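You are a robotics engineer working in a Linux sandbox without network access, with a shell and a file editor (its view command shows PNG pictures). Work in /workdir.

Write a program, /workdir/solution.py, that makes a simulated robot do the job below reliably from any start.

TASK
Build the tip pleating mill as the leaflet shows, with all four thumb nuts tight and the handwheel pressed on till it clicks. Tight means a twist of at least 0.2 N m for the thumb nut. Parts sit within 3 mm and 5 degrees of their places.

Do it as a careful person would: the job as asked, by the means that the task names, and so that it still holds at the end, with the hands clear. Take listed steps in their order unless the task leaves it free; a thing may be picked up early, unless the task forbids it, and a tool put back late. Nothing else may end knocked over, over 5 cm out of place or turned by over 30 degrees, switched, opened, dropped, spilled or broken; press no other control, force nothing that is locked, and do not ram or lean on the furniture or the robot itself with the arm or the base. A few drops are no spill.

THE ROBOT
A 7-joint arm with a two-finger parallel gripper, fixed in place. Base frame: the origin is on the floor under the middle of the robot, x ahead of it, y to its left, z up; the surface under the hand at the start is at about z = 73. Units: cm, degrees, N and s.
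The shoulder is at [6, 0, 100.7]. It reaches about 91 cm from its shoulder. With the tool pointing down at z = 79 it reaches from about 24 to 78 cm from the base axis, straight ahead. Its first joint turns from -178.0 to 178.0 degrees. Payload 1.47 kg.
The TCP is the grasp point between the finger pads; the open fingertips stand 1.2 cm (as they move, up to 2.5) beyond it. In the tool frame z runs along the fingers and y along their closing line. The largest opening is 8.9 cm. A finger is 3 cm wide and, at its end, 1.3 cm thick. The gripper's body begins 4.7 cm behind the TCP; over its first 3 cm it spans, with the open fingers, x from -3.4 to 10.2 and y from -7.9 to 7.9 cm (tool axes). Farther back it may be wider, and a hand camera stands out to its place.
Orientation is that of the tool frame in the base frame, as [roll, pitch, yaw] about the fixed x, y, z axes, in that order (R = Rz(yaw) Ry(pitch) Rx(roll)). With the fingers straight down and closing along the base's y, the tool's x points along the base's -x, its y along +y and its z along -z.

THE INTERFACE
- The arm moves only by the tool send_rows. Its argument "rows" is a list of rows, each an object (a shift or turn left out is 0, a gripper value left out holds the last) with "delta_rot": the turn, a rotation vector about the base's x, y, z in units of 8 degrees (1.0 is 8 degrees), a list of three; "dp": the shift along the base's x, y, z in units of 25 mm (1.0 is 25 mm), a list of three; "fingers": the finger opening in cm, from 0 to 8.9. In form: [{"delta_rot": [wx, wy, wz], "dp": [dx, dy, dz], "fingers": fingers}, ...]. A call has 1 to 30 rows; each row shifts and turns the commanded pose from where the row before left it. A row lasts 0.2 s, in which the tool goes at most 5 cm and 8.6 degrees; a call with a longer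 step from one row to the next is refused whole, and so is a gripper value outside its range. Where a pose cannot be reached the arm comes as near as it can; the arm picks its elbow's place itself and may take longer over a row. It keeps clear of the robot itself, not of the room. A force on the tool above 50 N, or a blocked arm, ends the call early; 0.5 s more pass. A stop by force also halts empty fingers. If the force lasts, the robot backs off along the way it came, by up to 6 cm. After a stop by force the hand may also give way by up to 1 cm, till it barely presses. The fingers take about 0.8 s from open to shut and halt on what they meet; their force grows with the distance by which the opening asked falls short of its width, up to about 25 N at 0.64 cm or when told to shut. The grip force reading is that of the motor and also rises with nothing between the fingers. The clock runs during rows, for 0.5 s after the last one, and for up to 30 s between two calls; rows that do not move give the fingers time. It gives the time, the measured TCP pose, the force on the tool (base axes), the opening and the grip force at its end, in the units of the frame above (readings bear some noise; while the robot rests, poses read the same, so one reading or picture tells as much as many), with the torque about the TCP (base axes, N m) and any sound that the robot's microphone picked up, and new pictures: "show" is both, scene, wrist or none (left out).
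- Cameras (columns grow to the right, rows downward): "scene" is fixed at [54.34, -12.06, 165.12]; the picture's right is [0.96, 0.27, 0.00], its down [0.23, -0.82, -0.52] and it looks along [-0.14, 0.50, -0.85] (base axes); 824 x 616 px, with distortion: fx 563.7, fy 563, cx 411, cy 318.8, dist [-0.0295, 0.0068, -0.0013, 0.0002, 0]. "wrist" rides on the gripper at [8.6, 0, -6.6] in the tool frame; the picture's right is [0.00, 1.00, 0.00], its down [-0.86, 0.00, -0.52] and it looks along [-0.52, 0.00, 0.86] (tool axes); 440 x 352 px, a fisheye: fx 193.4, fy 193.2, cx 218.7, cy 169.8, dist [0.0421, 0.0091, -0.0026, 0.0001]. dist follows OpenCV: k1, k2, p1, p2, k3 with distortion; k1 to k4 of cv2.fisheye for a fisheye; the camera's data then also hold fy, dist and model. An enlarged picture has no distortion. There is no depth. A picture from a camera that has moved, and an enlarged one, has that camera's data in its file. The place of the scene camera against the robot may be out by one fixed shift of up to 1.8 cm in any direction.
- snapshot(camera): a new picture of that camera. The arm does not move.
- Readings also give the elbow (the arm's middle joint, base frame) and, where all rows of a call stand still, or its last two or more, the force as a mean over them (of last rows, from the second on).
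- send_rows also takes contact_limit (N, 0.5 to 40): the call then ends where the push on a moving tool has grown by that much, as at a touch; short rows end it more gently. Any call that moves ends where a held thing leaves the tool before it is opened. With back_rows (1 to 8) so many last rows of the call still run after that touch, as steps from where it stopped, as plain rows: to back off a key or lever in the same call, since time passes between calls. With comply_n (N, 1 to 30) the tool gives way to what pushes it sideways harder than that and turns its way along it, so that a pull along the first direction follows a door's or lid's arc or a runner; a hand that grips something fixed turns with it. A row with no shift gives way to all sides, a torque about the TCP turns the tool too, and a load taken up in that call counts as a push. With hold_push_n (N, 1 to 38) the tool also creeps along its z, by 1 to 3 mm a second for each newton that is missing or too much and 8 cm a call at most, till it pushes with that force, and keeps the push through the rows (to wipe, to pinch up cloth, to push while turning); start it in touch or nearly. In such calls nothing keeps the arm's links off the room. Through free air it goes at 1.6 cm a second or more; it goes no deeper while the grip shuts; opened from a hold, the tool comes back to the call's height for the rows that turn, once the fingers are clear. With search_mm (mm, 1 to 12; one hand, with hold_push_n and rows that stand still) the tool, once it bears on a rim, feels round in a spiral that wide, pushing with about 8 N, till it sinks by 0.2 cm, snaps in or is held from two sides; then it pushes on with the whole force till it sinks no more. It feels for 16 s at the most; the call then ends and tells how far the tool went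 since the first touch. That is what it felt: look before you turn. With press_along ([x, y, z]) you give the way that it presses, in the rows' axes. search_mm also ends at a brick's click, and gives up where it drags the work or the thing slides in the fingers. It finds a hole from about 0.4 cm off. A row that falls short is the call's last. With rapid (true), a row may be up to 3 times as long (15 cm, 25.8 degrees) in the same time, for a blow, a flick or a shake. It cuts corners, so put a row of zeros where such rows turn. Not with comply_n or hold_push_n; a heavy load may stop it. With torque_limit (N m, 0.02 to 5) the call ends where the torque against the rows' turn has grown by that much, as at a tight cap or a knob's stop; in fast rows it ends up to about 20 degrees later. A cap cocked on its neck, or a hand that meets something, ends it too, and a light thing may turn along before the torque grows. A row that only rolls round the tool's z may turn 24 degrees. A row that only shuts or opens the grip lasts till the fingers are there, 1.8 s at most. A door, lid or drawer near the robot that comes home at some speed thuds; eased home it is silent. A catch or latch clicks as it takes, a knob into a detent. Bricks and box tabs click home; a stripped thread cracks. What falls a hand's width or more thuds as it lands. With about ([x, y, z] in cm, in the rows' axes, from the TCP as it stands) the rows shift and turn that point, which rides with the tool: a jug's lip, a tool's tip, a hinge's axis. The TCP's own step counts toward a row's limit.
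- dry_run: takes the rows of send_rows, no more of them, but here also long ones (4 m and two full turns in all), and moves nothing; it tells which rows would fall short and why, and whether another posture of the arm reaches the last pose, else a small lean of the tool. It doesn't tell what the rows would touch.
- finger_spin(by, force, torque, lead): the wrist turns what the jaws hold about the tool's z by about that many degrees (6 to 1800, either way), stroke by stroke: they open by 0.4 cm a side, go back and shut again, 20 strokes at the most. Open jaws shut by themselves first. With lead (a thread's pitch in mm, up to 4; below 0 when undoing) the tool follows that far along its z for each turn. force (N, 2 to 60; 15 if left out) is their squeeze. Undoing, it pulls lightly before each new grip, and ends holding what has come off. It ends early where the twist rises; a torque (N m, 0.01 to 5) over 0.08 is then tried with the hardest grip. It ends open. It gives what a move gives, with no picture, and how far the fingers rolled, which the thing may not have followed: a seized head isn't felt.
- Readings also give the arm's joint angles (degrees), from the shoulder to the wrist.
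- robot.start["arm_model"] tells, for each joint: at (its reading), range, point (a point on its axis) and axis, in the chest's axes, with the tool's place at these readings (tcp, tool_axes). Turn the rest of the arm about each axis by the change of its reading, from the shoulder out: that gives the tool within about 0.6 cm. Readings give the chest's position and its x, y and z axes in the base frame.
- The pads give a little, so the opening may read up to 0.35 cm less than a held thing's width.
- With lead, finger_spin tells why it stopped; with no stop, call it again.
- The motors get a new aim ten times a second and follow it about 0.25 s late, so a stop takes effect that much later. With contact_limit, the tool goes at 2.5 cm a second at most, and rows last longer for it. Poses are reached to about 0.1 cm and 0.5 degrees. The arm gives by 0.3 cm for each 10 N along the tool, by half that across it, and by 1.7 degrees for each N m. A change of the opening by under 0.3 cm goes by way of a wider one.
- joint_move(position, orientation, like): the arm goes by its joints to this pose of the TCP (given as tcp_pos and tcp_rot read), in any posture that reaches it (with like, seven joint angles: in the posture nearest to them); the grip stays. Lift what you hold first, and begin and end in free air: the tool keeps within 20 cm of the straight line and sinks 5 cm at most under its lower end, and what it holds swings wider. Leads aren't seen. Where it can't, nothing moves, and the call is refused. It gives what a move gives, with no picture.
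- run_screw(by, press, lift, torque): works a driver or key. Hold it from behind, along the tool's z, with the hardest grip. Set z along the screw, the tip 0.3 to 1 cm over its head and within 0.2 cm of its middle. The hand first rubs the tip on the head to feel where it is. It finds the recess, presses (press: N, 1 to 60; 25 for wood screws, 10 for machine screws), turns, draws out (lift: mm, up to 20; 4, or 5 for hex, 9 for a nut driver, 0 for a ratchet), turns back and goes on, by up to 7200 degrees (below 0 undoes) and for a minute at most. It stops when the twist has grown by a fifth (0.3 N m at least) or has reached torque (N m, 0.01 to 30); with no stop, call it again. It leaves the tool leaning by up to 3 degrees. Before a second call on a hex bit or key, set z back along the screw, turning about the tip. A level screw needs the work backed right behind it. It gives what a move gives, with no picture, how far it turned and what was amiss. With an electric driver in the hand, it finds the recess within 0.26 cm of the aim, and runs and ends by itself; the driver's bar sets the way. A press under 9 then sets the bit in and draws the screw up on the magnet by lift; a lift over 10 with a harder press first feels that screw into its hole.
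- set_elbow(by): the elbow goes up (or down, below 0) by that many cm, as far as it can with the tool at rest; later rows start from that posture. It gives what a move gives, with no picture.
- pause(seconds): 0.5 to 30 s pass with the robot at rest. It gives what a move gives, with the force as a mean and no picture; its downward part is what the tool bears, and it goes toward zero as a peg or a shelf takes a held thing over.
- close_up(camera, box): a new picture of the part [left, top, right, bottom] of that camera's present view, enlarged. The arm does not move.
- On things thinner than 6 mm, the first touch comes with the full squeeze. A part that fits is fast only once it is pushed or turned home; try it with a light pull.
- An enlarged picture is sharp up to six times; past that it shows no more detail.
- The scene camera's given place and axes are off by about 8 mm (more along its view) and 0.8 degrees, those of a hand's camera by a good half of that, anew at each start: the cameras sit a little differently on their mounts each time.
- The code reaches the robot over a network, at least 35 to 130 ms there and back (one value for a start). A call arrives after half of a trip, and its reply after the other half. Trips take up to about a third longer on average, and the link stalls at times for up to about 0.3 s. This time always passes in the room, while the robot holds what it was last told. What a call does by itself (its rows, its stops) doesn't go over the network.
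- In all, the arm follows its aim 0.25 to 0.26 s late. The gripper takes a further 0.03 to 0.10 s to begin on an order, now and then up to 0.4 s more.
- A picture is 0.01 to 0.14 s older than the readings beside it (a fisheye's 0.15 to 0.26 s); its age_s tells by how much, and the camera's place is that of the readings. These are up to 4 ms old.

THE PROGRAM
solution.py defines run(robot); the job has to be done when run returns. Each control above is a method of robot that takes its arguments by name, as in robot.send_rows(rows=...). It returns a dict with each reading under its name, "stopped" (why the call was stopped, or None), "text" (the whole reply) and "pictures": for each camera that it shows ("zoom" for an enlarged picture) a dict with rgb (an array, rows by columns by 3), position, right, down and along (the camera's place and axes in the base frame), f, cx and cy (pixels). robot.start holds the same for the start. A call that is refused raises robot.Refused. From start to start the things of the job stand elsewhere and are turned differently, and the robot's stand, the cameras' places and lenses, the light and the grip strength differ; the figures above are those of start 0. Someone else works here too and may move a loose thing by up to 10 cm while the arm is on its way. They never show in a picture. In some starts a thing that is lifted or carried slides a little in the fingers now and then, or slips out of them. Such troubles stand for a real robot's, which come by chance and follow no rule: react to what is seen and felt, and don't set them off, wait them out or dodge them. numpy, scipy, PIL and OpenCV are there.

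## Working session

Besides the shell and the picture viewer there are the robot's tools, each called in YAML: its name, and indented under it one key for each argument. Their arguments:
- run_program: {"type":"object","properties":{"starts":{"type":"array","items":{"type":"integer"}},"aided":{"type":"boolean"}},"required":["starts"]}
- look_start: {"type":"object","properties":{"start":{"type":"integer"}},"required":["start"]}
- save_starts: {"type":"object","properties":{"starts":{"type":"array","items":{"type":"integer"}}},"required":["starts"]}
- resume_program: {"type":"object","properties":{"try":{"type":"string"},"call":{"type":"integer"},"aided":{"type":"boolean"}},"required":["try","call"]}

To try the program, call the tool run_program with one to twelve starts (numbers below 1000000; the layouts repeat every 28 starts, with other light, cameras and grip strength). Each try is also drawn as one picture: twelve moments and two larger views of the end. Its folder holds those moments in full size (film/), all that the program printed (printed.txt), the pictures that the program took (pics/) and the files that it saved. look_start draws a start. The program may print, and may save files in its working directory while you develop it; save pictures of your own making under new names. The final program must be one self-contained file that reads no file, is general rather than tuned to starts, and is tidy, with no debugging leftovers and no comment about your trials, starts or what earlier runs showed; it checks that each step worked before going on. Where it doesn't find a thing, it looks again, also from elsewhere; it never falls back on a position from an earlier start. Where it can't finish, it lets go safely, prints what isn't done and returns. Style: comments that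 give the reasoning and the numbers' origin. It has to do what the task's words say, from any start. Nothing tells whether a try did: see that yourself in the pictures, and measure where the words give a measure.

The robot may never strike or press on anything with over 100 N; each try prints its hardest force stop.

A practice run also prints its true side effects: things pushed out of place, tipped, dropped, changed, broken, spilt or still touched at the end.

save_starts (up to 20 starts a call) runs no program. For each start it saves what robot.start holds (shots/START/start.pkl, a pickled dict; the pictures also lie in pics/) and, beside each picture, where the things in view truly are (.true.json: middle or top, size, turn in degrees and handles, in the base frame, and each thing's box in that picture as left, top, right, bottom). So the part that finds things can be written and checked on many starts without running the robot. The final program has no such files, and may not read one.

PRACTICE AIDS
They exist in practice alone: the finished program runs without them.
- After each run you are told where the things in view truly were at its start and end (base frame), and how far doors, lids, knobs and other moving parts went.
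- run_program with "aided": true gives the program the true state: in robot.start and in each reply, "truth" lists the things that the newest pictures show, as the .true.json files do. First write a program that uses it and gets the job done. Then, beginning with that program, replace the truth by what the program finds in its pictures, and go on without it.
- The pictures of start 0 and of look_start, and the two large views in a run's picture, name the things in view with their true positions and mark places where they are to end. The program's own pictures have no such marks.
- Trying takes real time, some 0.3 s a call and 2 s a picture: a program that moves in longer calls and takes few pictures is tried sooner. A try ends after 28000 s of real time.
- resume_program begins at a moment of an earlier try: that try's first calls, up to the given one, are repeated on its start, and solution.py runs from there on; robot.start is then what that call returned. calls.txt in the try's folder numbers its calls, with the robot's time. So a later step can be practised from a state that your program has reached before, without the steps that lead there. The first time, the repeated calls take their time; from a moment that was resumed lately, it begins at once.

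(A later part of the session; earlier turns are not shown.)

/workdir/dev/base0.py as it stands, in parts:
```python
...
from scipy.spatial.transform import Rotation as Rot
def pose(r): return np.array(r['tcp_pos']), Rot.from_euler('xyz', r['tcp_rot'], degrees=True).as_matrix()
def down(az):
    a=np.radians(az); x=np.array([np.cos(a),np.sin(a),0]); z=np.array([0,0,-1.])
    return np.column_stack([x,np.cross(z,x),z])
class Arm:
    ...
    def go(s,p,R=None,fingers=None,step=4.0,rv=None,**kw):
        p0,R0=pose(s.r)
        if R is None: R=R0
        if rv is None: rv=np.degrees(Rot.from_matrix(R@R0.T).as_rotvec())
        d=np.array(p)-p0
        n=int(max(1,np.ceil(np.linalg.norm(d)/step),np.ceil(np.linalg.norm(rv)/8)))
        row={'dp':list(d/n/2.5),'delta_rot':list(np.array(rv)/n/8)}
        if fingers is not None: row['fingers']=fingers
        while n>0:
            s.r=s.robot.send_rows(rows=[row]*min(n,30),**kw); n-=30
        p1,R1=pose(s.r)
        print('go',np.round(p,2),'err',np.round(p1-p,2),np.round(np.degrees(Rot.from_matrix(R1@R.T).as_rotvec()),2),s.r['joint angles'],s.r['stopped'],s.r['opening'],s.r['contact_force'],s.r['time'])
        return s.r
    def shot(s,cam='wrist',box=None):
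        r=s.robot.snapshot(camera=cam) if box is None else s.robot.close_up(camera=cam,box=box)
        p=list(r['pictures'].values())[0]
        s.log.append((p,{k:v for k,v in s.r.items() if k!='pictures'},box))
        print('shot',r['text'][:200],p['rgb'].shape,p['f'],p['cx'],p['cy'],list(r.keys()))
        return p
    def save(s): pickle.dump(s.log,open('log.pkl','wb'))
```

```bash
cd /workdir; cat > dev/mont.py <<'E'
import sys,cv2,numpy as np
def mont(ims,cols,w=None,out=None):
    ims=[cv2.imread(i) if isinstance(i,str) else i for i in ims]
    if w: ims=[cv2.resize(i,(w,int(i.shape[0]*w/i.shape[1])),interpolation=cv2.INTER_AREA if w<i.shape[1] else cv2.INTER_CUBIC) for i in ims]
    H=max(i.shape[0] for i in ims);W=max(i.shape[1] for i in ims)
    rows=(len(ims)+cols-1)//cols
    M=np.zeros((rows*H,cols*W,3),np.uint8)
    for k,i in enumerate(ims): M[k//cols*H:k//cols*H+i.shape[0],k%cols*W:k%cols*W+i.shape[1]]=i
    cv2.imwrite(out or '/workdir/pics/m.png',M)
if __name__=='__main__': mont(sys.argv[3:],int(sys.argv[1]),int(sys.argv[2]))
E
d=runs/005_start0/pics; python3 dev/mont.py 4 440 $d/003_wrist.png $d/004_zoom.png $d/011_wrist.png $d/012_zoom.png $d/030_wrist.png $d/042_wrist.png $d/049_wrist.png $d/024_zoom.png $d/031_zoom.png $d/043_zoom.png $d/005_scene.png $d/013_scene.png; cat $d/004_zoom.json $d/003_wrist.json; cat runs/005_start0/calls.txt | sed -n 20,40p
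```

```text
{"position": [36.75, 49.28, 100.75], "right": [0.7073, 0.7068, 0.0051], "down": [0.604, -0.6082, 0.5151], "along": [0.3672, -0.3613, -0.8571], "f": 370.7, "cx": 216.5, "cy": 219.4, "age_s": 0.248}{"position": [36.77, 49.28, 100.75], "right": [0.7073, 0.7068, 0.005], "down": [0.6041, -0.6082, 0.515], "along": [0.3671, -0.3613, -0.8571], "f": 193.4, "cx": 218.7, "cy": 169.8, "fy": 193.2, "dist": [0.0421, 0.0091, -0.0026, 0.0001], "model": "fisheye", "age_s": 0.235}20 12.6 s close_up
21 12.7 s snapshot
22 14.6 s send_rows
23 14.7 s snapshot
24 14.8 s close_up
25 14.9 s snapshot
26 18.9 s send_rows
27 19.7 s send_rows
28 20.5 s send_rows
29 20.6 s snapshot
30 20.7 s close_up
31 21.9 s send_rows
32 22.0 s snapshot
33 22.1 s close_up
34 23.1 s send_rows
35 23.2 s snapshot
36 23.3 s close_up
37 24.3 s send_rows
38 24.3 s snapshot
39 24.4 s close_up
40 25.4 s send_rows
```

View /workdir/pics/m.png

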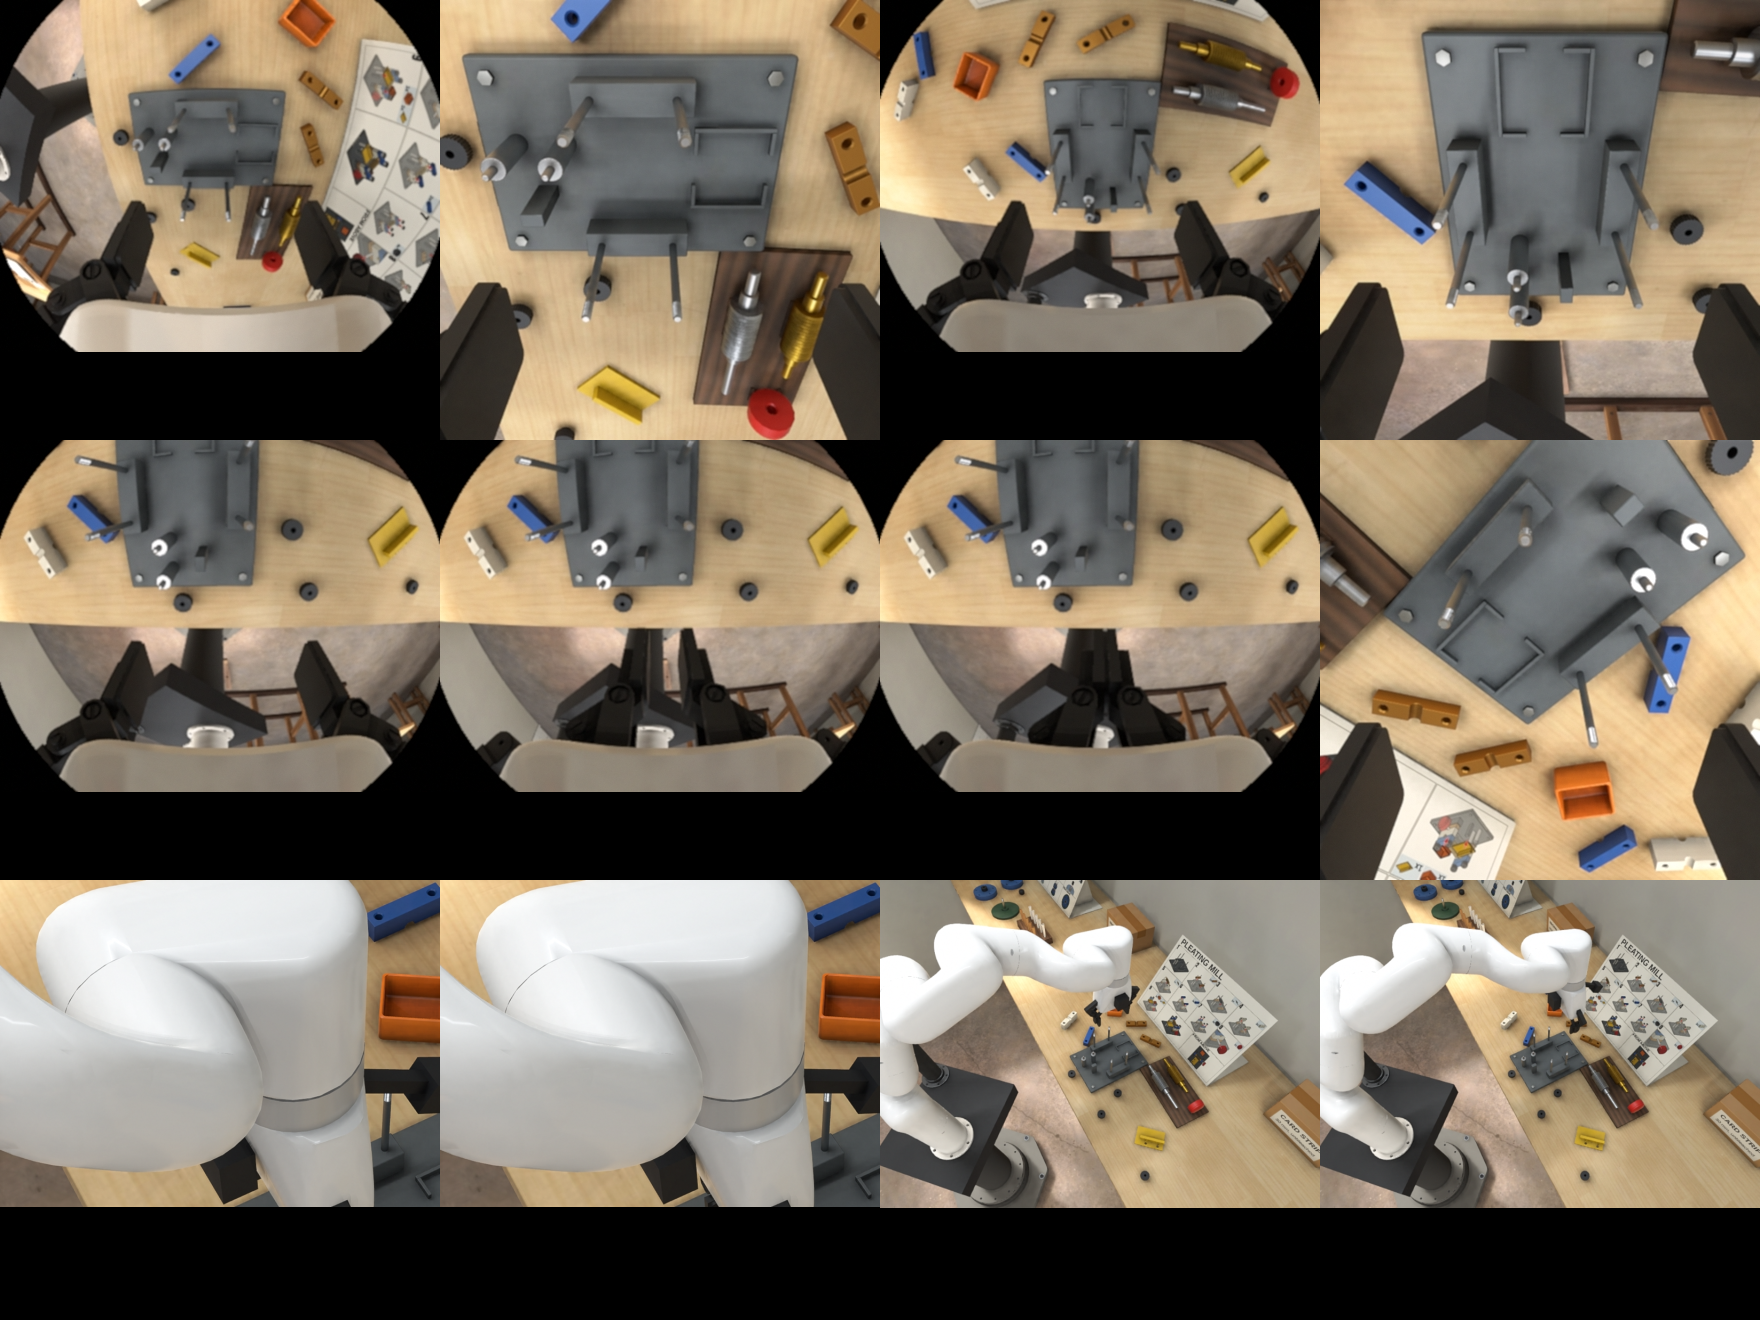

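```bash
cd /workdir; mkdir -p src; cat > src/10_geometry.py <<'E'
import itertools

import cv2
import numpy as np
from scipy.spatial.transform import Rotation

# ----------------------------------------------------------------------------
# Poses and solids.  Lengths are in cm; a pose is a 4 x 4 matrix.
# ----------------------------------------------------------------------------
EX, EY, EZ = np.eye(3)


def unit(v):
    return v / np.maximum(np.linalg.norm(v, axis=-1, keepdims=True), 1e-12)


def turn(axis, degrees):
    return cv2.Rodrigues(np.radians(degrees) * unit(np.asarray(axis, float)))[0]


def turn_vector(R):
    """The rotation vector of R, in degrees."""
    return Rotation.from_matrix(R).as_rotvec(degrees=True)


def pose(p=(0, 0, 0), R=np.eye(3)):
    T = np.eye(4)
    T[:3, :3], T[:3, 3] = R, p
    return T


def flat_pose(x, y, z, yaw):
    return pose((x, y, z), turn(EZ, yaw))


def inverse(T):
    return pose(-T[:3, :3].T @ T[:3, 3], T[:3, :3].T)


def apply(T, points):
    return np.asarray(points, float) @ T[:3, :3].T + T[:3, 3]


def shifted(T, by):
    return pose(T[:3, 3] + by, T[:3, :3])


def bearing(v):
    return float(np.degrees(np.arctan2(v[1], v[0])))


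def heading(degrees):
    return np.array([np.cos(np.radians(degrees)), np.sin(np.radians(degrees)), 0.0])


def wrap(degrees):
    return (degrees + 180.0) % 360.0 - 180.0


def angle_between(a, b):
    return float(np.degrees(np.arccos(np.clip(unit(a) @ unit(b), -1, 1))))


class Box:
    """A box between two corners, along the axes of its owner."""

    def __init__(self, lo, hi):
        lo, hi = np.minimum(lo, hi).astype(float), np.maximum(lo, hi).astype(float)
        self.mid, self.half = (lo + hi) / 2, (hi - lo) / 2

    def distance(self, p):
        d = np.abs(p - self.mid) - self.half
        return np.linalg.norm(np.maximum(d, 0), axis=-1) + np.minimum(d.max(-1), 0)

    def hides(self, eye, p, grow):
        """Which of the sight lines from eye to the points p pass through it."""
        d = p - eye
        d = np.where(np.abs(d) < 1e-9, 1e-9, d)
        a, b = (self.mid - self.half - grow - eye) / d, (self.mid + self.half + grow - eye) / d
        return np.maximum(np.minimum(a, b).max(-1), 0) < np.minimum(np.maximum(a, b).min(-1), 1)

    def corners(self):
        return self.mid + self.half * np.array(list(itertools.product((-1, 1), repeat=3)))

    def edges(self, eye, step):
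        out = []
        for k in range(3):
            i, j = (k + 1) % 3, (k + 2) % 3
            for si, sj in itertools.product((-1, 1), repeat=2):
                a = self.mid.copy()
                a[i] += si * self.half[i]
                a[j] += sj * self.half[j]
                if si * (eye[i] - a[i]) > 0 or sj * (eye[j] - a[j]) > 0:
                    along = np.eye(3)[k] * self.half[k]
                    out.append(line(a - along, a + along, step))
        return out


class Rod:
    """A cylinder along axis 0, 1 or 2 of its owner, from lo to hi on that axis."""

    def __init__(self, axis, at, radius, lo, hi):
        self.k, self.others = axis, [i for i in range(3) if i != axis]
        self.radius, self.half = radius, abs(hi - lo) / 2
        self.mid = np.zeros(3)
        self.mid[self.others], self.mid[axis] = at, (lo + hi) / 2

    def distance(self, p):
        q = p - self.mid
        a, b = np.linalg.norm(q[..., self.others], axis=-1) - self.radius, np.abs(q[..., self.k]) - self.half
        return np.hypot(np.maximum(a, 0), np.maximum(b, 0)) + np.minimum(np.maximum(a, b), 0)

    def hides(self, eye, p, grow):
        o, d = eye - self.mid, p - eye
        d = np.where(np.abs(d) < 1e-9, 1e-9, d)
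        o2, d2 = o[self.others], d[:, self.others]
        a, b = (d2 * d2).sum(1), d2 @ o2
        disc = b * b - a * (o2 @ o2 - (self.radius + grow) ** 2)
        root = np.sqrt(np.maximum(disc, 0))
        s, t = (-self.half - grow - o[self.k]) / d[:, self.k], (self.half + grow - o[self.k]) / d[:, self.k]
        enter = np.maximum(np.maximum((-b - root) / a, np.minimum(s, t)), 0)
        leave = np.minimum(np.minimum((-b + root) / a, np.maximum(s, t)), 1)
        return (disc > 0) & (enter < leave)

    def corners(self):
        axis = np.eye(3)[self.k]
        return np.vstack([ring(self.mid + s * self.half * axis, self.k, self.radius, self.radius * 0.39)[0]
                          for s in (-1, 1)])

    def edges(self, eye, step):
        axis, o = np.eye(3)[self.k], eye - self.mid
        across = o - o[self.k] * axis
        far = np.linalg.norm(across)
        out = []
        for s in (-1, 1):
            centre = self.mid + s * self.half * axis
            p, t = ring(centre, self.k, self.radius, step)
            seen = (((eye - p) * (p - centre)).sum(1) > 0) | (s * o[self.k] > self.half)
            out.append((p[seen], t[seen]))
            if far > self.radius * 1.05:
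                c = self.radius / far
                side = self.radius * (c * unit(across) + s * np.sqrt(1 - c * c) * np.cross(axis, unit(across)))
                out.append(line(self.mid + side - self.half * axis, self.mid + side + self.half * axis, step))
        return out


def line(a, b, step):
    """Points along a straight edge, and their tangents."""
    a, b = np.asarray(a, float), np.asarray(b, float)
    n = max(1, int(round(np.linalg.norm(b - a) / step)))
    return a + np.outer((np.arange(n) + 0.5) / n, b - a), np.tile(unit(b - a), (n, 1))


def ring(centre, axis, radius, step):
    """Points along a round edge, and their tangents."""
    n = max(12, int(round(2 * np.pi * radius / step)))
    a = 2 * np.pi * np.arange(n) / n
    u, v = np.eye(3)[(axis + 1) % 3], np.eye(3)[(axis + 2) % 3]
    return (centre + radius * (np.outer(np.cos(a), u) + np.outer(np.sin(a), v)),
            np.outer(-np.sin(a), u) + np.outer(np.cos(a), v))


class Shape:
    """A thing as solids, less its grooves, with the rims of its holes.

    A rim is (centre, axis, side, radius): it lies in the face that looks along
    side * axis.  Solids in `plain` hide and block, but have no edges to be fitted.
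    """

    def __init__(self, solids, rims=(), grooves=(), plain=()):
        self.solids, self.rims, self.grooves = list(solids), list(rims), list(grooves)
        self.all = self.solids + list(plain)
        self.corners = np.vstack([s.corners() for s in self.all])
        self.mid = (self.corners.min(0) + self.corners.max(0)) / 2
        self.size = np.linalg.norm(self.corners - self.mid, axis=1).max()

    def distance(self, p):
        return np.min([s.distance(p) for s in self.all], axis=0)

    def hides(self, eye, p, grow):
        return np.any([s.hides(eye, p, grow) for s in self.all], axis=0)

    def edges(self, eye, step):
        """Points and tangents of the edges that are seen from eye (own axes)."""
        out = [e for s in self.solids for e in s.edges(eye, step)]
        for centre, axis, side, radius in self.rims:
            if side * unit(eye - centre)[axis] > 0.25:
                out.append(ring(np.array(centre, float), axis, radius, step / 2))
        p, t = np.vstack([e[0] for e in out]), np.vstack([e[1] for e in out])
        keep = ~self.hides(eye, p, -0.01)
        for groove in self.grooves:
            keep &= groove.distance(p) > 0.1
        return p[keep], t[keep]
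E
cat > src/30_views.py <<'E'


# ----------------------------------------------------------------------------
# Pictures, and fitting shapes to their edges
# ----------------------------------------------------------------------------
class View:
    """One picture with its camera.  `mount` is the camera's error, as a pose in its own axes."""

    def __init__(self, picture, mount=np.eye(4), hand=None):
        self.rgb = np.ascontiguousarray(picture["rgb"])
        self.height, self.width = self.rgb.shape[:2]
        axes = np.column_stack([picture["right"], picture["down"], picture["along"]])
        self.given = pose(picture["position"], Rotation.from_matrix(axes).as_matrix())
        self.f = np.array([picture["f"], picture.get("fy", picture["f"])])
        self.c = np.array([picture["cx"], picture["cy"]])
        self.dist, self.model = picture.get("dist"), picture.get("model")
        self.hand = hand        # (shape, pose) of the gripper, which hides things
        self.smooth = None
        self.set_mount(mount)

    def set_mount(self, mount):
        self.T = self.given @ mount
        self.eye = self.T[:3, 3]

    def to_pixels(self, q):
        """Pixels of points given in the camera's axes; far outside where they can't be seen."""
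        if self.model == "fisheye":
            r = np.maximum(np.hypot(q[..., 0], q[..., 1]), 1e-9)
            a = np.arctan2(r, q[..., 2])
            bent = a * np.polyval([*self.dist[::-1], 1], a * a)
            m, seen = q[..., :2] * (bent / r)[..., None], a < 1.05    # the lens' circle ends at 60 degrees
        else:
            m = q[..., :2] / np.maximum(q[..., 2:], 1e-3)
            r2 = (m * m).sum(-1)
            seen = (q[..., 2] > 0.5) & (r2 < 6)
            if self.model == "radial":
                k1, k2, p1, p2, k3 = self.dist
                x, y = m[..., 0], m[..., 1]
                seen &= r2 < 1.5
                m = m * (1 + r2 * (k1 + r2 * (k2 + r2 * k3)))[..., None] + np.stack(
                    [2 * p1 * x * y + p2 * (r2 + 2 * x * x), p1 * (r2 + 2 * y * y) + 2 * p2 * x * y], -1)
        return np.where(seen[..., None], m * self.f + self.c, -1e4)

    def project(self, points):
        return self.to_pixels((np.asarray(points, float) - self.eye) @ self.T[:3, :3])

    def inside(self, px, border=0):
        return ((px[..., 0] >= border) & (px[..., 0] <= self.width - 1 - border)
                & (px[..., 1] >= border) & (px[..., 1] <= self.height - 1 - border))

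    def hidden(self, points, screens=()):
        """Which points lie behind the gripper or one of the (shape, pose) screens."""
        out = np.zeros(len(points), bool)
        for shape, T in [*screens, *([self.hand] if self.hand else [])]:
            back = inverse(T)
            out |= shape.hides(apply(back, self.eye), apply(back, points), 0.03)
        return out

    def colours(self, px):
        if self.smooth is None:
            self.smooth = cv2.GaussianBlur(self.rgb.astype(np.float32), (0, 0), 0.7)
        px = px.astype(np.float32)
        return cv2.remap(self.smooth, px[..., 0], px[..., 1], cv2.INTER_LINEAR, borderMode=cv2.BORDER_REPLICATE)


class Edges:
    """The edges of a posed shape in one view, and the colour steps found across them."""

    def __init__(self, view, shape, T, reach, screens=(), step=0.3):
        self.view = view
        local, tangent = shape.edges(apply(inverse(T), view.eye), step)
        p = apply(T, local)
        px = view.project(p)
        keep = view.inside(px, 4) & ~view.hidden(p, screens)
        self.local, p, px, tangent = local[keep], p[keep], px[keep], tangent[keep] @ T[:3, :3].T
        self.count = len(p)
        if not self.count:
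            return
        along = unit(view.project(p + 0.01 * tangent) - px)
        self.px, self.normal = px, along[:, ::-1] * [1, -1]
        self.scale = view.f[0] / np.linalg.norm(p - view.eye, axis=1)          # pixels per cm
        n = int(np.clip(reach * self.scale.mean(), 3, 40))
        across = np.arange(-n - 1, n + 2)
        grid = px[:, None] + across[None, :, None] * self.normal[:, None]
        profile = np.mean([view.colours(grid + s * along[:, None]) for s in (-1.5, 0, 1.5)], axis=0)
        # A step counts by its size against the brightness, so that dark faces count too.
        slope = np.linalg.norm(profile[:, 2:] - profile[:, :-2], axis=2)
        slope /= np.sqrt(profile[:, 1:-1].mean(axis=(1, 2))[:, None] + 20)
        a, b, c = slope[:, :-2], slope[:, 1:-1], slope[:, 2:]
        peak = (b >= a) & (b > c) & (b > 0.35)
        self.offset = across[2:-2] + np.where(peak, (a - c) / np.minimum(2 * (a - 2 * b + c), -1e-6), 0)
        self.strength = np.where(peak, b / (b + 2.0), 0)

    def gaps(self, T):
        """For each point and each step: how far the step lies from the edge at pose T (pixels)."""
        moved = ((self.view.project(apply(T, self.local)) - self.px) * self.normal).sum(1)
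        return self.offset - moved[:, None]

    def match(self, T, spread):
        """Each point's pull toward the steps within `spread` (cm), its weight, and that spread in pixels."""
        sigma = np.maximum(spread * self.scale, 0.8)
        gap = self.gaps(T)
        w = self.strength * np.exp(-0.5 * (gap / sigma[:, None]) ** 2)
        total = w.sum(1)
        return (w * gap).sum(1) / (total + 1e-9), total / (total + 0.15), sigma

    def pixel_rates(self, T, moves):
        """How fast each point crosses its edge (pixels) with each of the small moves (dT / dt)."""
        p = apply(T, self.local)
        px = self.view.project(p)
        return np.column_stack([((self.view.project(p + 1e-3 * apply(m, p)) - px) * self.normal).sum(1) * 1e3
                                for m in moves])

    def support(self, T, spread=0.04):
        sigma = np.maximum(spread * self.scale, 0.8)
        return (self.strength * np.exp(-0.5 * (self.gaps(T) / sigma[:, None]) ** 2)).max(1)


def slide(direction):
    """The small move of one cm along a direction."""
    return pose(direction, np.zeros((3, 3)))


def swing(axis, about):
    """The small move of one radian about an axis through a point."""
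    W = np.cross(np.eye(3), axis)
    return pose(-W @ about, W)


def moved(T, moves, amounts):
    m = sum(a * m for a, m in zip(amounts, moves))
    R = cv2.Rodrigues(np.array([m[2, 1], m[0, 2], m[1, 0]]))[0]
    return pose(T[:3, 3] + apply(m, T[:3, 3]), R @ T[:3, :3])
E
cat > dev/exp2.py <<'E'
def aim(a,pts,cam='wrist',margin=6):
    p=a.shot(cam)
    v=View(p); px=v.project(pts); 
    px=px[v.inside(px)]
    lo=np.maximum(px.min(0)-margin,0); hi=np.minimum(px.max(0)+margin,[v.width,v.height])
    return a.shot(cam,[float(lo[0]),float(lo[1]),float(hi[0]),float(hi[1])])
def zoom(a,v,pts,cam='wrist',margin=6):
    px=v.project(pts); 
    px=px[v.inside(px)]
    if len(px)<2: return
    lo=np.maximum(px.min(0)-margin,0); hi=np.minimum(px.max(0)+margin,[v.width,v.height])
    return a.shot(cam,[float(lo[0]),float(lo[1]),float(hi[0]),float(hi[1])])
def run(robot):
    a=Arm(robot)
    B=flat_pose(45,41,73,-45)
    v=View(robot.start['pictures']['scene'])
    regions=[Box([-8,-11.5,0],[8,11,4]),Box([-7,-4,1],[-4,4,11]),Box([7,-4,1],[4,4,11]),Box([-3,-10,1],[3,-4,8]),Box([-4,3,1],[4,11,2])]
    for r in regions: zoom(a,v,apply(B,r.corners()),'scene')
    c=np.array([45.,41.,76.])
    a.go([30,38,100],down(135))
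    for az,h,o in [(135,15,3),(90,24,5),(45,15,0),(0,22,6),(-45,15,3),(-90,20,8)]:
        R=down(az)
        a.go(c+[0,0,h]+R[:,0]*o,R)
        a.r=robot.pause(seconds=0.6)
        print('after pause',a.r['tcp_pos'],a.r['tcp_rot'])
        v=View(a.shot())
        for r in regions: zoom(a,v,apply(B,r.corners()))
    a.go([45,36,95],down(-45))
    # repeatability of small corrections
    for i in range(5):
        a.go([45,36,95],down(-45))
        a.r=robot.pause(seconds=0.6); print('after pause',a.r['tcp_pos'],a.r['tcp_rot'])
    for i in range(3):
        a.r=robot.send_rows(rows=[{}]); print('zero',a.r['tcp_pos'],a.r['tcp_rot'])
    for i in range(6):
        a.r=robot.send_rows(rows=[{'dp':[0.02,0,0]},{},{}]); print('+.05',a.r['tcp_pos'],a.r['tcp_rot'])
    for i in range(4):
        a.r=robot.send_rows(rows=[{'dp':[0,0,0.4]},{},{}]); print('+1z',a.r['tcp_pos'],a.r['tcp_rot'])
    a.save()
E
cat src/10_geometry.py src/30_views.py dev/base0.py dev/exp2.py | sed 's/^def pose(r)/def pose0(r)/; s/=pose(s.r)/=pose0(s.r)/' > solution.py
```

```text
(no output)
```

run_program:
  starts: [0]
  aided: true

```text
start 0: the program ran to its end; ended at 51 s after 78 calls; force stops 0; side effects: none; picture: runs/006_start0/film.png
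truly, at the start (base frame, cm): brown bearing block middle [49.5, 57.5, 73.7], turned 106.0 degrees; brown bearing block middle [56.1, 51.3, 73.7], turned -105.0 degrees; white bearing block middle [25.1, 51.5, 74.5], turned 160.0 degrees; white bearing block middle [27.3, 72.7, 74.5], turned 93.0 degrees; blue bearing block middle [36.6, 72.5, 74.0], turned 137.0 degrees; blue bearing block middle [34.2, 47.0, 74.0], turned 177.0 degrees; steel roller middle [63.2, 33.9, 75.3], turned 42.0 degrees; brass roller middle [66.6, 39.1, 75.3], turned 42.0 degrees; feed guide middle [62.6, 16.7, 74.0], turned 91.0 degrees; catch tray middle [40.2, 61.5, 74.5], turned -168.0 degrees; handwheel middle [74.3, 29.4, 76.3], turned -138.0 degrees; thumb nut middle [63.2, 5.7, 73.7], turned -123.0 degrees; thumb nut middle [46.6, 19.7, 73.7], turned 138.0 degrees; thumb nut middle [33.2, 30.6, 73.7], turned -10.0 degrees; thumb nut middle [49.7, 28.1, 73.7], turned 35.0 degrees
truly, at the end (base frame, cm): brown bearing block middle [49.5, 57.5, 73.7], turned 106.0 degrees; brown bearing block middle [56.1, 51.3, 73.7], turned -105.0 degrees; white bearing block middle [25.1, 51.5, 74.5], turned 160.0 degrees; white bearing block middle [27.3, 72.7, 74.5], turned 93.0 degrees; blue bearing block middle [36.6, 72.5, 74.0], turned 137.0 degrees; blue bearing block middle [34.2, 47.0, 74.0], turned 177.0 degrees; steel roller middle [63.2, 33.9, 75.3], turned 42.0 degrees; brass roller middle [66.6, 39.1, 75.3], turned 42.0 degrees; feed guide middle [62.6, 16.7, 74.0], turned 91.0 degrees; catch tray middle [40.2, 61.5, 74.5], turned -168.0 degrees; handwheel middle [74.3, 29.4, 76.3], turned -138.0 degrees; thumb nut middle [63.2, 5.7, 73.7], turned -123.0 degrees; thumb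 nut middle [46.6, 19.7, 73.7], turned 138.0 degrees; thumb nut middle [33.2, 30.6, 73.7], turned -10.0 degrees; thumb nut middle [49.7, 28.1, 73.7], turned 35.0 degrees; roller board middle [66.8, 34.6, 73.6], turned -48.0 degrees
 440, 3) 422.6 208.9 250.9 ['stopped', 'text', '2.19 times; it has an f, cx and cy of its own', 'truth', 'pictures']
shot 4.60 times; it has an f, cx and cy of its own (440, 440, 3) 889.6 78.5 39.0 ['stopped', 'text', '4.60 times; it has an f, cx and cy of its own', 'truth', 'pictures']
shot 4.40 times; it has an f, cx and cy of its own (440, 440, 3) 850.1 365.2 241.8 ['stopped', 'text', '4.40 times; it has an f, cx and cy of its own', 'truth', 'pictures']
shot 4.83 times; it has an f, cx and cy of its own (440, 440, 3) 934.1 27.9 315.2 ['stopped', 'text', '4.83 times; it has an f, cx and cy of its own', 'truth', 'pictures']
shot 5.73 times; it has an f, cx and cy of its own (440, 440, 3) 1108.3 381.8 95.4 ['stopped', 'text', '5.73 times; it has an f, cx and cy of its own', 'truth', 'pictures']
go [45 36 95] err [0.06 0.04 0.04] [ 0.21  0.21 -0.2 ] [91.7, 20.5, -56.0, 103.7, 18.8, 65.7, 74.7] None 8.88 [-0.1, 0.2, -0.2] 26.5
go [45 36 95] err [-0.08  0.04 -0.01] [ 0.14  0.14 -0.  ] [91.9, 20.3, -56.0, 103.9, 18.6, 65.7, 74.8] None 8.88 [-0.7, -0.4, 0.6] 27.2
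after pause [44.93, 36.03, 95.0] [180.0, 0.2, -45.1]
go [45 36 95] err [ 0.02 -0.01  0.  ] [-0.14 -0.28  0.2 ] [92.1, 20.3, -56.0, 103.9, 18.2, 65.4, 74.8] None 8.88 [-0.8, 0.9, 0.1] 29.2
after pause [45.01, 36.01, 95.02] [-179.9, -0.2, -44.7]
go [45 36 95] err [0.01 0.01 0.02] [-0.07 -0.21  0.3 ] [92.1, 20.3, -56.0, 103.9, 18.2, 65.4, 74.8] None 8.88 [-0.4, -0.8, 0.1] 31.2
after pause [45.01, 36.01, 95.02] [-179.9, -0.2, -44.7]
go [45 36 95] err [0.04 0.01 0.05] [-0.21  0.21 -0.3 ] [91.6, 20.7, -55.9, 103.3, 18.7, 66.2, 74.9] None 8.88 [0.4, -0.1, -0.8] 33.2
after pause [45.02, 36.01, 95.02] [179.7, 0.0, -45.2]
go [45 36 95] err [-0.04 -0.04 -0.06] [ 0.21  0.07 -0.2 ] [91.8, 20.2, -55.9, 104.1, 18.6, 65.4, 74.9] None 8.88 [-0.3, 0.6, 0.3] 35.2
after pause [44.99, 35.95, 94.94] [-179.9, 0.2, -45.2]
zero [44.99, 35.95, 94.94] [-179.9, 0.2, -45.2]
zero [44.99, 35.95, 94.94] [-179.9, 0.2, -45.2]
zero [44.99, 35.95, 94.94] [-179.9, 0.2, -45.2]
+.05 [44.99, 35.95, 94.94] [-179.9, 0.2, -45.2]
+.05 [45.09, 35.97, 94.95] [-179.9, 0.2, -45.2]
+.05 [45.09, 35.97, 94.95] [-179.9, 0.2, -45.2]
+.05 [45.19, 36.03, 94.92] [-179.9, 0.2, -45.2]
+.05 [45.19, 36.02, 94.92] [-179.9, 0.2, -45.2]
+.05 [45.34, 35.92, 94.94] [-179.9, 0.2, -45.2]
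+1z [45.3, 35.9, 95.91] [-179.9, 0.2, -45.2]
+1z [45.36, 35.94, 97.0] [-179.9, 0.2, -45.2]
+1z [45.3, 35.89, 97.93] [-179.9, 0.2, -45.2]
+1z [45.27, 35.9, 98.91] [-179.9, 0.2, -45.2]
```

```bash
cd /workdir; d=$(ls -d runs/* | tail -1); grep -v ^shot $d/printed.txt | cut -c1-150
```

```text
go [ 30  38 100] err [ 0.06  0.   -0.06] [-0.   0.   0.1] [70.5, -5.0, -12.3, 117.0, -1.2, 67.9, -76.4] None 8.88 [0.6, 0.3, 0.4] 3.3
go [42.88 43.12 91.  ] err [-0.1  -0.18 -0.02] [-0.07  0.07  0.1 ] [65.0, 22.1, -18.1, 98.8, 7.7, 60.4, -90.8] None 8.88 [0.3, -0.2, -0.3] 5.0
after pause [42.75, 43.06, 91.08] [-180.0, 0.1, 135.1]
go [ 45.  46. 100.] err [ 0.02  0.01 -0.04] [ 0.2 -0.1 -0. ] [68.3, 27.9, -25.8, 76.8, 12.1, 77.8, -47.3] None 8.88 [0.4, 0.5, -0.2] 8.6
after pause [44.99, 46.03, 99.96] [180.0, -0.2, 89.9]
go [45. 41. 91.] err [ 0.09 -0.12  0.13] [ 0.07  0.21 -0.2 ] [73.2, 24.2, -31.7, 98.4, 14.4, 61.6, -8.0] None 8.88 [0.5, 0.6, 0.7] 12.1
after pause [45.09, 40.95, 91.09] [-179.8, 0.1, 45.0]
go [51. 41. 98.] err [-0.02  0.1  -0.08] [-0.2 -0.1 -0.4] [70.3, 33.0, -39.7, 77.0, 20.7, 77.3, 31.0] None 8.88 [-0.3, 0.4, 0.3] 15.7
after pause [50.95, 41.05, 97.93] [179.9, -0.1, -0.2]
go [47.12 38.88 91.  ] err [-0.    0.    0.02] [-0.    0.14  0.  ] [83.8, 29.6, -49.1, 97.9, 24.7, 64.0, 72.2] None 8.88 [-0.4, -0.5, -1.1] 19.2
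after pause [47.1, 38.92, 91.0] [179.9, 0.1, -44.7]
go [45. 33. 96.] err [ 0.01 -0.15 -0.02] [-0.3  0.  -0.3] [100.9, 18.8, -67.7, 107.6, 18.8, 66.4, 116.8] None 8.88 [0.9, -0.6, -0.1] 22.9
after pause [45.0, 32.88, 95.96] [179.9, -0.3, -90.2]
go [45 36 95] err [0.06 0.04 0.04] [ 0.21  0.21 -0.2 ] [91.7, 20.5, -56.0, 103.7, 18.8, 65.7, 74.7] None 8.88 [-0.1, 0.2, -0.2] 26.5
go [45 36 95] err [-0.08  0.04 -0.01] [ 0.14  0.14 -0.  ] [91.9, 20.3, -56.0, 103.9, 18.6, 65.7, 74.8] None 8.88 [-0.7, -0.4, 0.6] 27.2
after pause [44.93, 36.03, 95.0] [180.0, 0.2, -45.1]
go [45 36 95] err [ 0.02 -0.01  0.  ] [-0.14 -0.28  0.2 ] [92.1, 20.3, -56.0, 103.9, 18.2, 65.4, 74.8] None 8.88 [-0.8, 0.9, 0.1] 29.2
after pause [45.01, 36.01, 95.02] [-179.9, -0.2, -44.7]
go [45 36 95] err [0.01 0.01 0.02] [-0.07 -0.21  0.3 ] [92.1, 20.3, -56.0, 103.9, 18.2, 65.4, 74.8] None 8.88 [-0.4, -0.8, 0.1] 31.2
after pause [45.01, 36.01, 95.02] [-179.9, -0.2, -44.7]
go [45 36 95] err [0.04 0.01 0.05] [-0.21  0.21 -0.3 ] [91.6, 20.7, -55.9, 103.3, 18.7, 66.2, 74.9] None 8.88 [0.4, -0.1, -0.8] 33.2
after pause [45.02, 36.01, 95.02] [179.7, 0.0, -45.2]
go [45 36 95] err [-0.04 -0.04 -0.06] [ 0.21  0.07 -0.2 ] [91.8, 20.2, -55.9, 104.1, 18.6, 65.4, 74.9] None 8.88 [-0.3, 0.6, 0.3] 35.2
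after pause [44.99, 35.95, 94.94] [-179.9, 0.2, -45.2]
zero [44.99, 35.95, 94.94] [-179.9, 0.2, -45.2]
zero [44.99, 35.95, 94.94] [-179.9, 0.2, -45.2]
zero [44.99, 35.95, 94.94] [-179.9, 0.2, -45.2]
+.05 [44.99, 35.95, 94.94] [-179.9, 0.2, -45.2]
+.05 [45.09, 35.97, 94.95] [-179.9, 0.2, -45.2]
+.05 [45.09, 35.97, 94.95] [-179.9, 0.2, -45.2]
+.05 [45.19, 36.03, 94.92] [-179.9, 0.2, -45.2]
+.05 [45.19, 36.02, 94.92] [-179.9, 0.2, -45.2]
+.05 [45.34, 35.92, 94.94] [-179.9, 0.2, -45.2]
+1z [45.3, 35.9, 95.91] [-179.9, 0.2, -45.2]
+1z [45.36, 35.94, 97.0] [-179.9, 0.2, -45.2]
+1z [45.3, 35.89, 97.93] [-179.9, 0.2, -45.2]
+1z [45.27, 35.9, 98.91] [-179.9, 0.2, -45.2]
```

```bash
cd /workdir; cat > dev/lib.py <<'E'
import glob,pickle,sys,json,os
for f in sorted(glob.glob('/workdir/src/*.py')): exec(compile(open(f).read(),f,'exec'))
sys.path.insert(0,'/workdir/dev')
from mont import mont
np.set_printoptions(precision=3,suppress=True,linewidth=170)
def draw(view,shape,T,col=(0,255,0),im=None,k=2,step=0.15,screens=()):
    if im is None: im=cv2.resize(view.rgb[...,::-1],None,fx=k,fy=k,interpolation=cv2.INTER_CUBIC)
    p,_=shape.edges(apply(inverse(T),view.eye),step)
    p=apply(T,p); p=p[~view.hidden(p,screens)]
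    for u in view.project(p):
        if u[0]>-1e3: cv2.circle(im,tuple(int(x) for x in ((u+.5)*k-.5)*16),12,col,-1,cv2.LINE_AA,4)
    return im
E
python3 - <<'E'
exec(open('/workdir/dev/lib.py').read())
for run in ['005','006']:
  L=pickle.load(open(f'/workdir/runs/{run}_start0/log.pkl','rb'))
  for p,r,b in L:
    if p.get('model')=='fisheye':
        T=pose(r['tcp_pos'],Rotation.from_euler('xyz',r['tcp_rot'],degrees=True).as_matrix())
        X=inverse(T)@View(p).T
        print(r['tcp_pos'],r['tcp_rot'],X[:3,3],X[:3,2],X[:3,0],p['position'])
for i in range(6):
    r=pickle.load(open(f'/workdir/shots/{i}/start.pkl','rb'));p=r['pictures']['wrist']
    T=pose(r['tcp_pos'],Rotation.from_euler('xyz',r['tcp_rot'],degrees=True).as_matrix())
    X=inverse(T)@View(p).T
    print(X[:3,3],X[:3,2],X[:3,0],p['f'],p['cx'],p['cy'],p['dist'],p['rgb'].shape)
E
```

```text
[42.91, 43.13, 94.05] [179.9, -0.1, 135.0] [ 8.702  0.019 -6.685] [-0.517  0.003  0.856] [-0.     1.    -0.003] [ 36.77  49.28 100.75]
[44.97, 43.99, 94.07] [-180.0, -0.1, 89.8] [ 8.662 -0.02  -6.605] [-0.517  0.001  0.856] [-0.     1.    -0.001] [ 44.98  52.64 100.69]
[47.14, 43.1, 93.99] [180.0, -0.1, 45.1] [ 8.624 -0.098 -6.615] [-0.517 -0.     0.856] [0.001 1.    0.001] [ 53.15  49.27 100.62]
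[48.04, 41.12, 93.95] [-180.0, 0.2, -0.3] [ 8.567 -0.035 -6.61 ] [-0.517  0.     0.856] [-0.     1.    -0.001] [ 56.63  41.11 100.53]
[47.07, 38.87, 94.08] [-179.9, 0.3, -44.8] [ 8.641  0.012 -6.645] [-0.518 -0.001  0.856] [-0.001  1.     0.001] [ 53.21  32.74 100.68]
[45.04, 37.95, 94.02] [179.7, -0.3, -90.0] [ 8.565  0.035 -6.635] [-0.517 -0.001  0.856] [-0.     1.     0.001] [ 45.04  29.42 100.7 ]
[39.98, 30.02, 89.99] [-179.9, 0.1, 44.7] [ 8.629 -0.057 -6.625] [-0.516 -0.001  0.856] [0.    1.    0.001] [46.09 36.13 96.6 ]
[39.98, 30.03, 90.0] [-179.9, 0.1, 44.7] [ 8.622 -0.05  -6.625] [-0.516 -0.001  0.856] [0.    1.    0.001] [46.09 36.13 96.61]
[39.98, 30.03, 90.0] [-179.9, 0.1, 44.7] [ 8.622 -0.05  -6.625] [-0.516 -0.001  0.856] [0.    1.    0.001] [46.09 36.13 96.61]
[39.98, 30.03, 90.0] [-179.9, 0.1, 44.7] [ 8.622 -0.05  -6.625] [-0.516 -0.001  0.856] [0.    1.    0.001] [46.09 36.13 96.61]
[39.98, 30.03, 90.0] [-179.9, 0.1, 44.7] [ 8.622 -0.05  -6.625] [-0.516 -0.001  0.856] [0.    1.    0.001] [46.09 36.13 96.61]
[39.98, 30.03, 90.0] [-179.9, 0.1, 44.7] [ 8.622 -0.05  -6.625] [-0.516 -0.001  0.856] [0.    1.    0.001] [46.09 36.13 96.61]
[39.98, 30.03, 90.0] [-179.9, 0.1, 44.7] [ 8.622 -0.05  -6.625] [-0.516 -0.001  0.856] [0.    1.    0.001] [46.09 36.13 96.61]
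[42.75, 43.06, 91.08] [-180.0, 0.1, 135.1] [ 8.658  0.001 -6.615] [-0.516  0.001  0.857] [-0.     1.    -0.001] [36.61 49.18 97.68]
[44.99, 46.03, 99.96] [180.0, -0.2, 89.9] [ 8.663 -0.015 -6.61 ] [-0.516  0.001  0.856] [ 0.     1.    -0.001] [ 44.99  54.67 106.6 ]
[45.09, 40.95, 91.09] [-179.8, 0.1, 45.0] [ 8.643 -0.051 -6.615] [-0.517 -0.001  0.856] [-0.001  1.    -0.   ] [51.19 47.09 97.69]
[50.95, 41.05, 97.93] [179.9, -0.1, -0.2] [ 8.631 -0.049 -6.635] [-0.517 -0.     0.856] [-0.  1.  0.] [ 59.57  41.08 104.58]
[47.1, 38.92, 91.0] [179.9, 0.1, -44.7] [ 8.608  0.05  -6.615] [-0.518 -0.001  0.855] [-0.001  1.     0.   ] [53.2  32.83 97.6 ]
[45.0, 32.88, 95.96] [179.9, -0.3, -90.2] [ 8.605  0.032 -6.615] [-0.518 -0.001  0.856] [-0.     1.     0.001] [ 44.95  24.31 102.62]
[ 8.7   0.02 -6.63] [-0.517  0.001  0.856] [-0.001  1.    -0.001] 193.4 218.7 169.8 [ 0.042  0.009 -0.003  0.   ] (352, 440, 3)
[ 8.68  0.02 -6.6 ] [-0.517 -0.001  0.856] [-0.     1.     0.001] 193.4 218.7 169.8 [ 0.042  0.009 -0.003  0.   ] (352, 440, 3)
[ 8.69   0.015 -6.61 ] [-0.518  0.     0.855] [0. 1. 0.] 193.4 218.7 169.8 [ 0.042  0.009 -0.003  0.   ] (352, 440, 3)
[ 8.65 -0.04 -6.61] [-0.517  0.001  0.856] [ 0.001  1.    -0.   ] 193.4 218.7 169.8 [ 0.042  0.009 -0.003  0.   ] (352, 440, 3)
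[ 8.64  0.04 -6.62] [-0.517  0.001  0.856] [ 0.001  1.    -0.001] 193.4 218.7 169.8 [ 0.042  0.009 -0.003  0.   ] (352, 440, 3)
[ 8.66  0.02 -6.61] [-0.517 -0.     0.856] [-0.  1. -0.] 193.4 218.7 169.8 [ 0.042  0.009 -0.003  0.   ] (352, 440, 3)
```

```bash
cd /workdir; cat > dev/base1.py <<'E'
import pickle
def read(r): return pose(r['tcp_pos'], Rotation.from_euler('xyz', r['tcp_rot'], degrees=True).as_matrix())
def down(az):
    x=heading(az); return np.column_stack([x,np.cross(-EZ,x),-EZ])
class Arm:
    def __init__(s,robot): s.robot=robot; s.r=robot.start; s.log=[]; s.T=read(s.r); s.T[:3,:3]=down(180)
    def go(s,p,R=None,fingers=None,step=4.0,rv=None,still=2,**kw):
        p0,R0=s.T[:3,3],s.T[:3,:3]
        if R is None: R=R0
        if rv is None: rv=turn_vector(R@R0.T)
        d=np.array(p)-p0
        n=int(max(1,np.ceil(np.linalg.norm(d)/step),np.ceil(np.linalg.norm(rv)/8)))
        row={'dp':list(d/n/2.5),'delta_rot':list(np.array(rv)/n/8)}
        if fingers is not None: row['fingers']=fingers
        rows=[row]*n+[{}]*still
        while rows:
            s.r=s.robot.send_rows(rows=rows[:30],**kw); rows=rows[30:]
        s.T=pose(p,R); M=read(s.r)
        print('go',np.round(p,2),'err',np.round(M[:3,3]-p,2),np.round(turn_vector(M[:3,:3]@R.T),2),s.r['joint angles'],s.r['stopped'],s.r['opening'],s.r['contact_force'],s.r['time'])
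        return s.r
    def shot(s,cam='wrist',box=None):
        r=s.robot.snapshot(camera=cam) if box is None else s.robot.close_up(camera=cam,box=box)
        p=list(r['pictures'].values())[0]
        s.log.append((p,{k:v for k,v in s.r.items() if k!='pictures'},box,cam,s.T.copy()))
        return p
    def zoom(a,v,pts,cam='wrist',margin=6):
        px=v.project(pts); px=px[v.inside(px)]
        if len(px)<2: return
        lo=np.maximum(px.min(0)-margin,0); hi=np.minimum(px.max(0)+margin,[v.width,v.height])
        return a.shot(cam,[float(lo[0]),float(lo[1]),float(hi[0]),float(hi[1])])
    def save(s): pickle.dump(s.log,open('log.pkl','wb'))
E
cat > dev/exp3.py <<'E'
def run(robot):
    a=Arm(robot)
    B=flat_pose(45,41,73,-45)
    regions=[Box([-8,-11.5,0],[8,11,4]),Box([-7,-4,1],[-4,4,11]),Box([7,-4,1],[4,4,11]),Box([-3,-10,1],[3,-4,8])]
    c=np.array([45.,41.,76.])
    a.go([30,38,100],down(135))
    for az,h,o,tilt in [(135,15,3,0),(135,18,-3,-25),(90,24,5,0),(45,15,0,0),(45,18,-8,-31),(0,22,6,0),(-45,15,3,0),(-45,18,9,15),(-90,20,8,0),(-90,18,-4,-25),(-10,18,-4,-25),(90,18,-4,-25)]:
        R=down(az)@turn(EY,-tilt)
        a.go(c+[0,0,h]+heading(az)*o,R)
        v=View(a.shot())
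        for r in regions: a.zoom(v,apply(B,r.corners()))
    rng=np.random.default_rng(0)
    for i in range(25):
        a.go(np.array([42,36,95])+rng.uniform(-4,4,3),down(45+rng.uniform(-20,20)),still=0)
    # gripper against the bench, seen by the scene camera
    v=View(robot.start['pictures']['scene'])
    for az in [15,105]:
      for f in [8.9,1.8]:
        R=turn([0.962,0.273,0],-55)@down(az)
        R=turn([0.962,0.273,0],55)@down(az)
        a.go([50,10,105],R,fingers=f,still=5)
        a.zoom(v,apply(a.T,Box([-5,-8,-14],[11,8,3]).corners()),'scene')
    a.save()
E
cat src/10_geometry.py src/30_views.py dev/base1.py dev/exp3.py > solution.py
```

```text
(no output)
```

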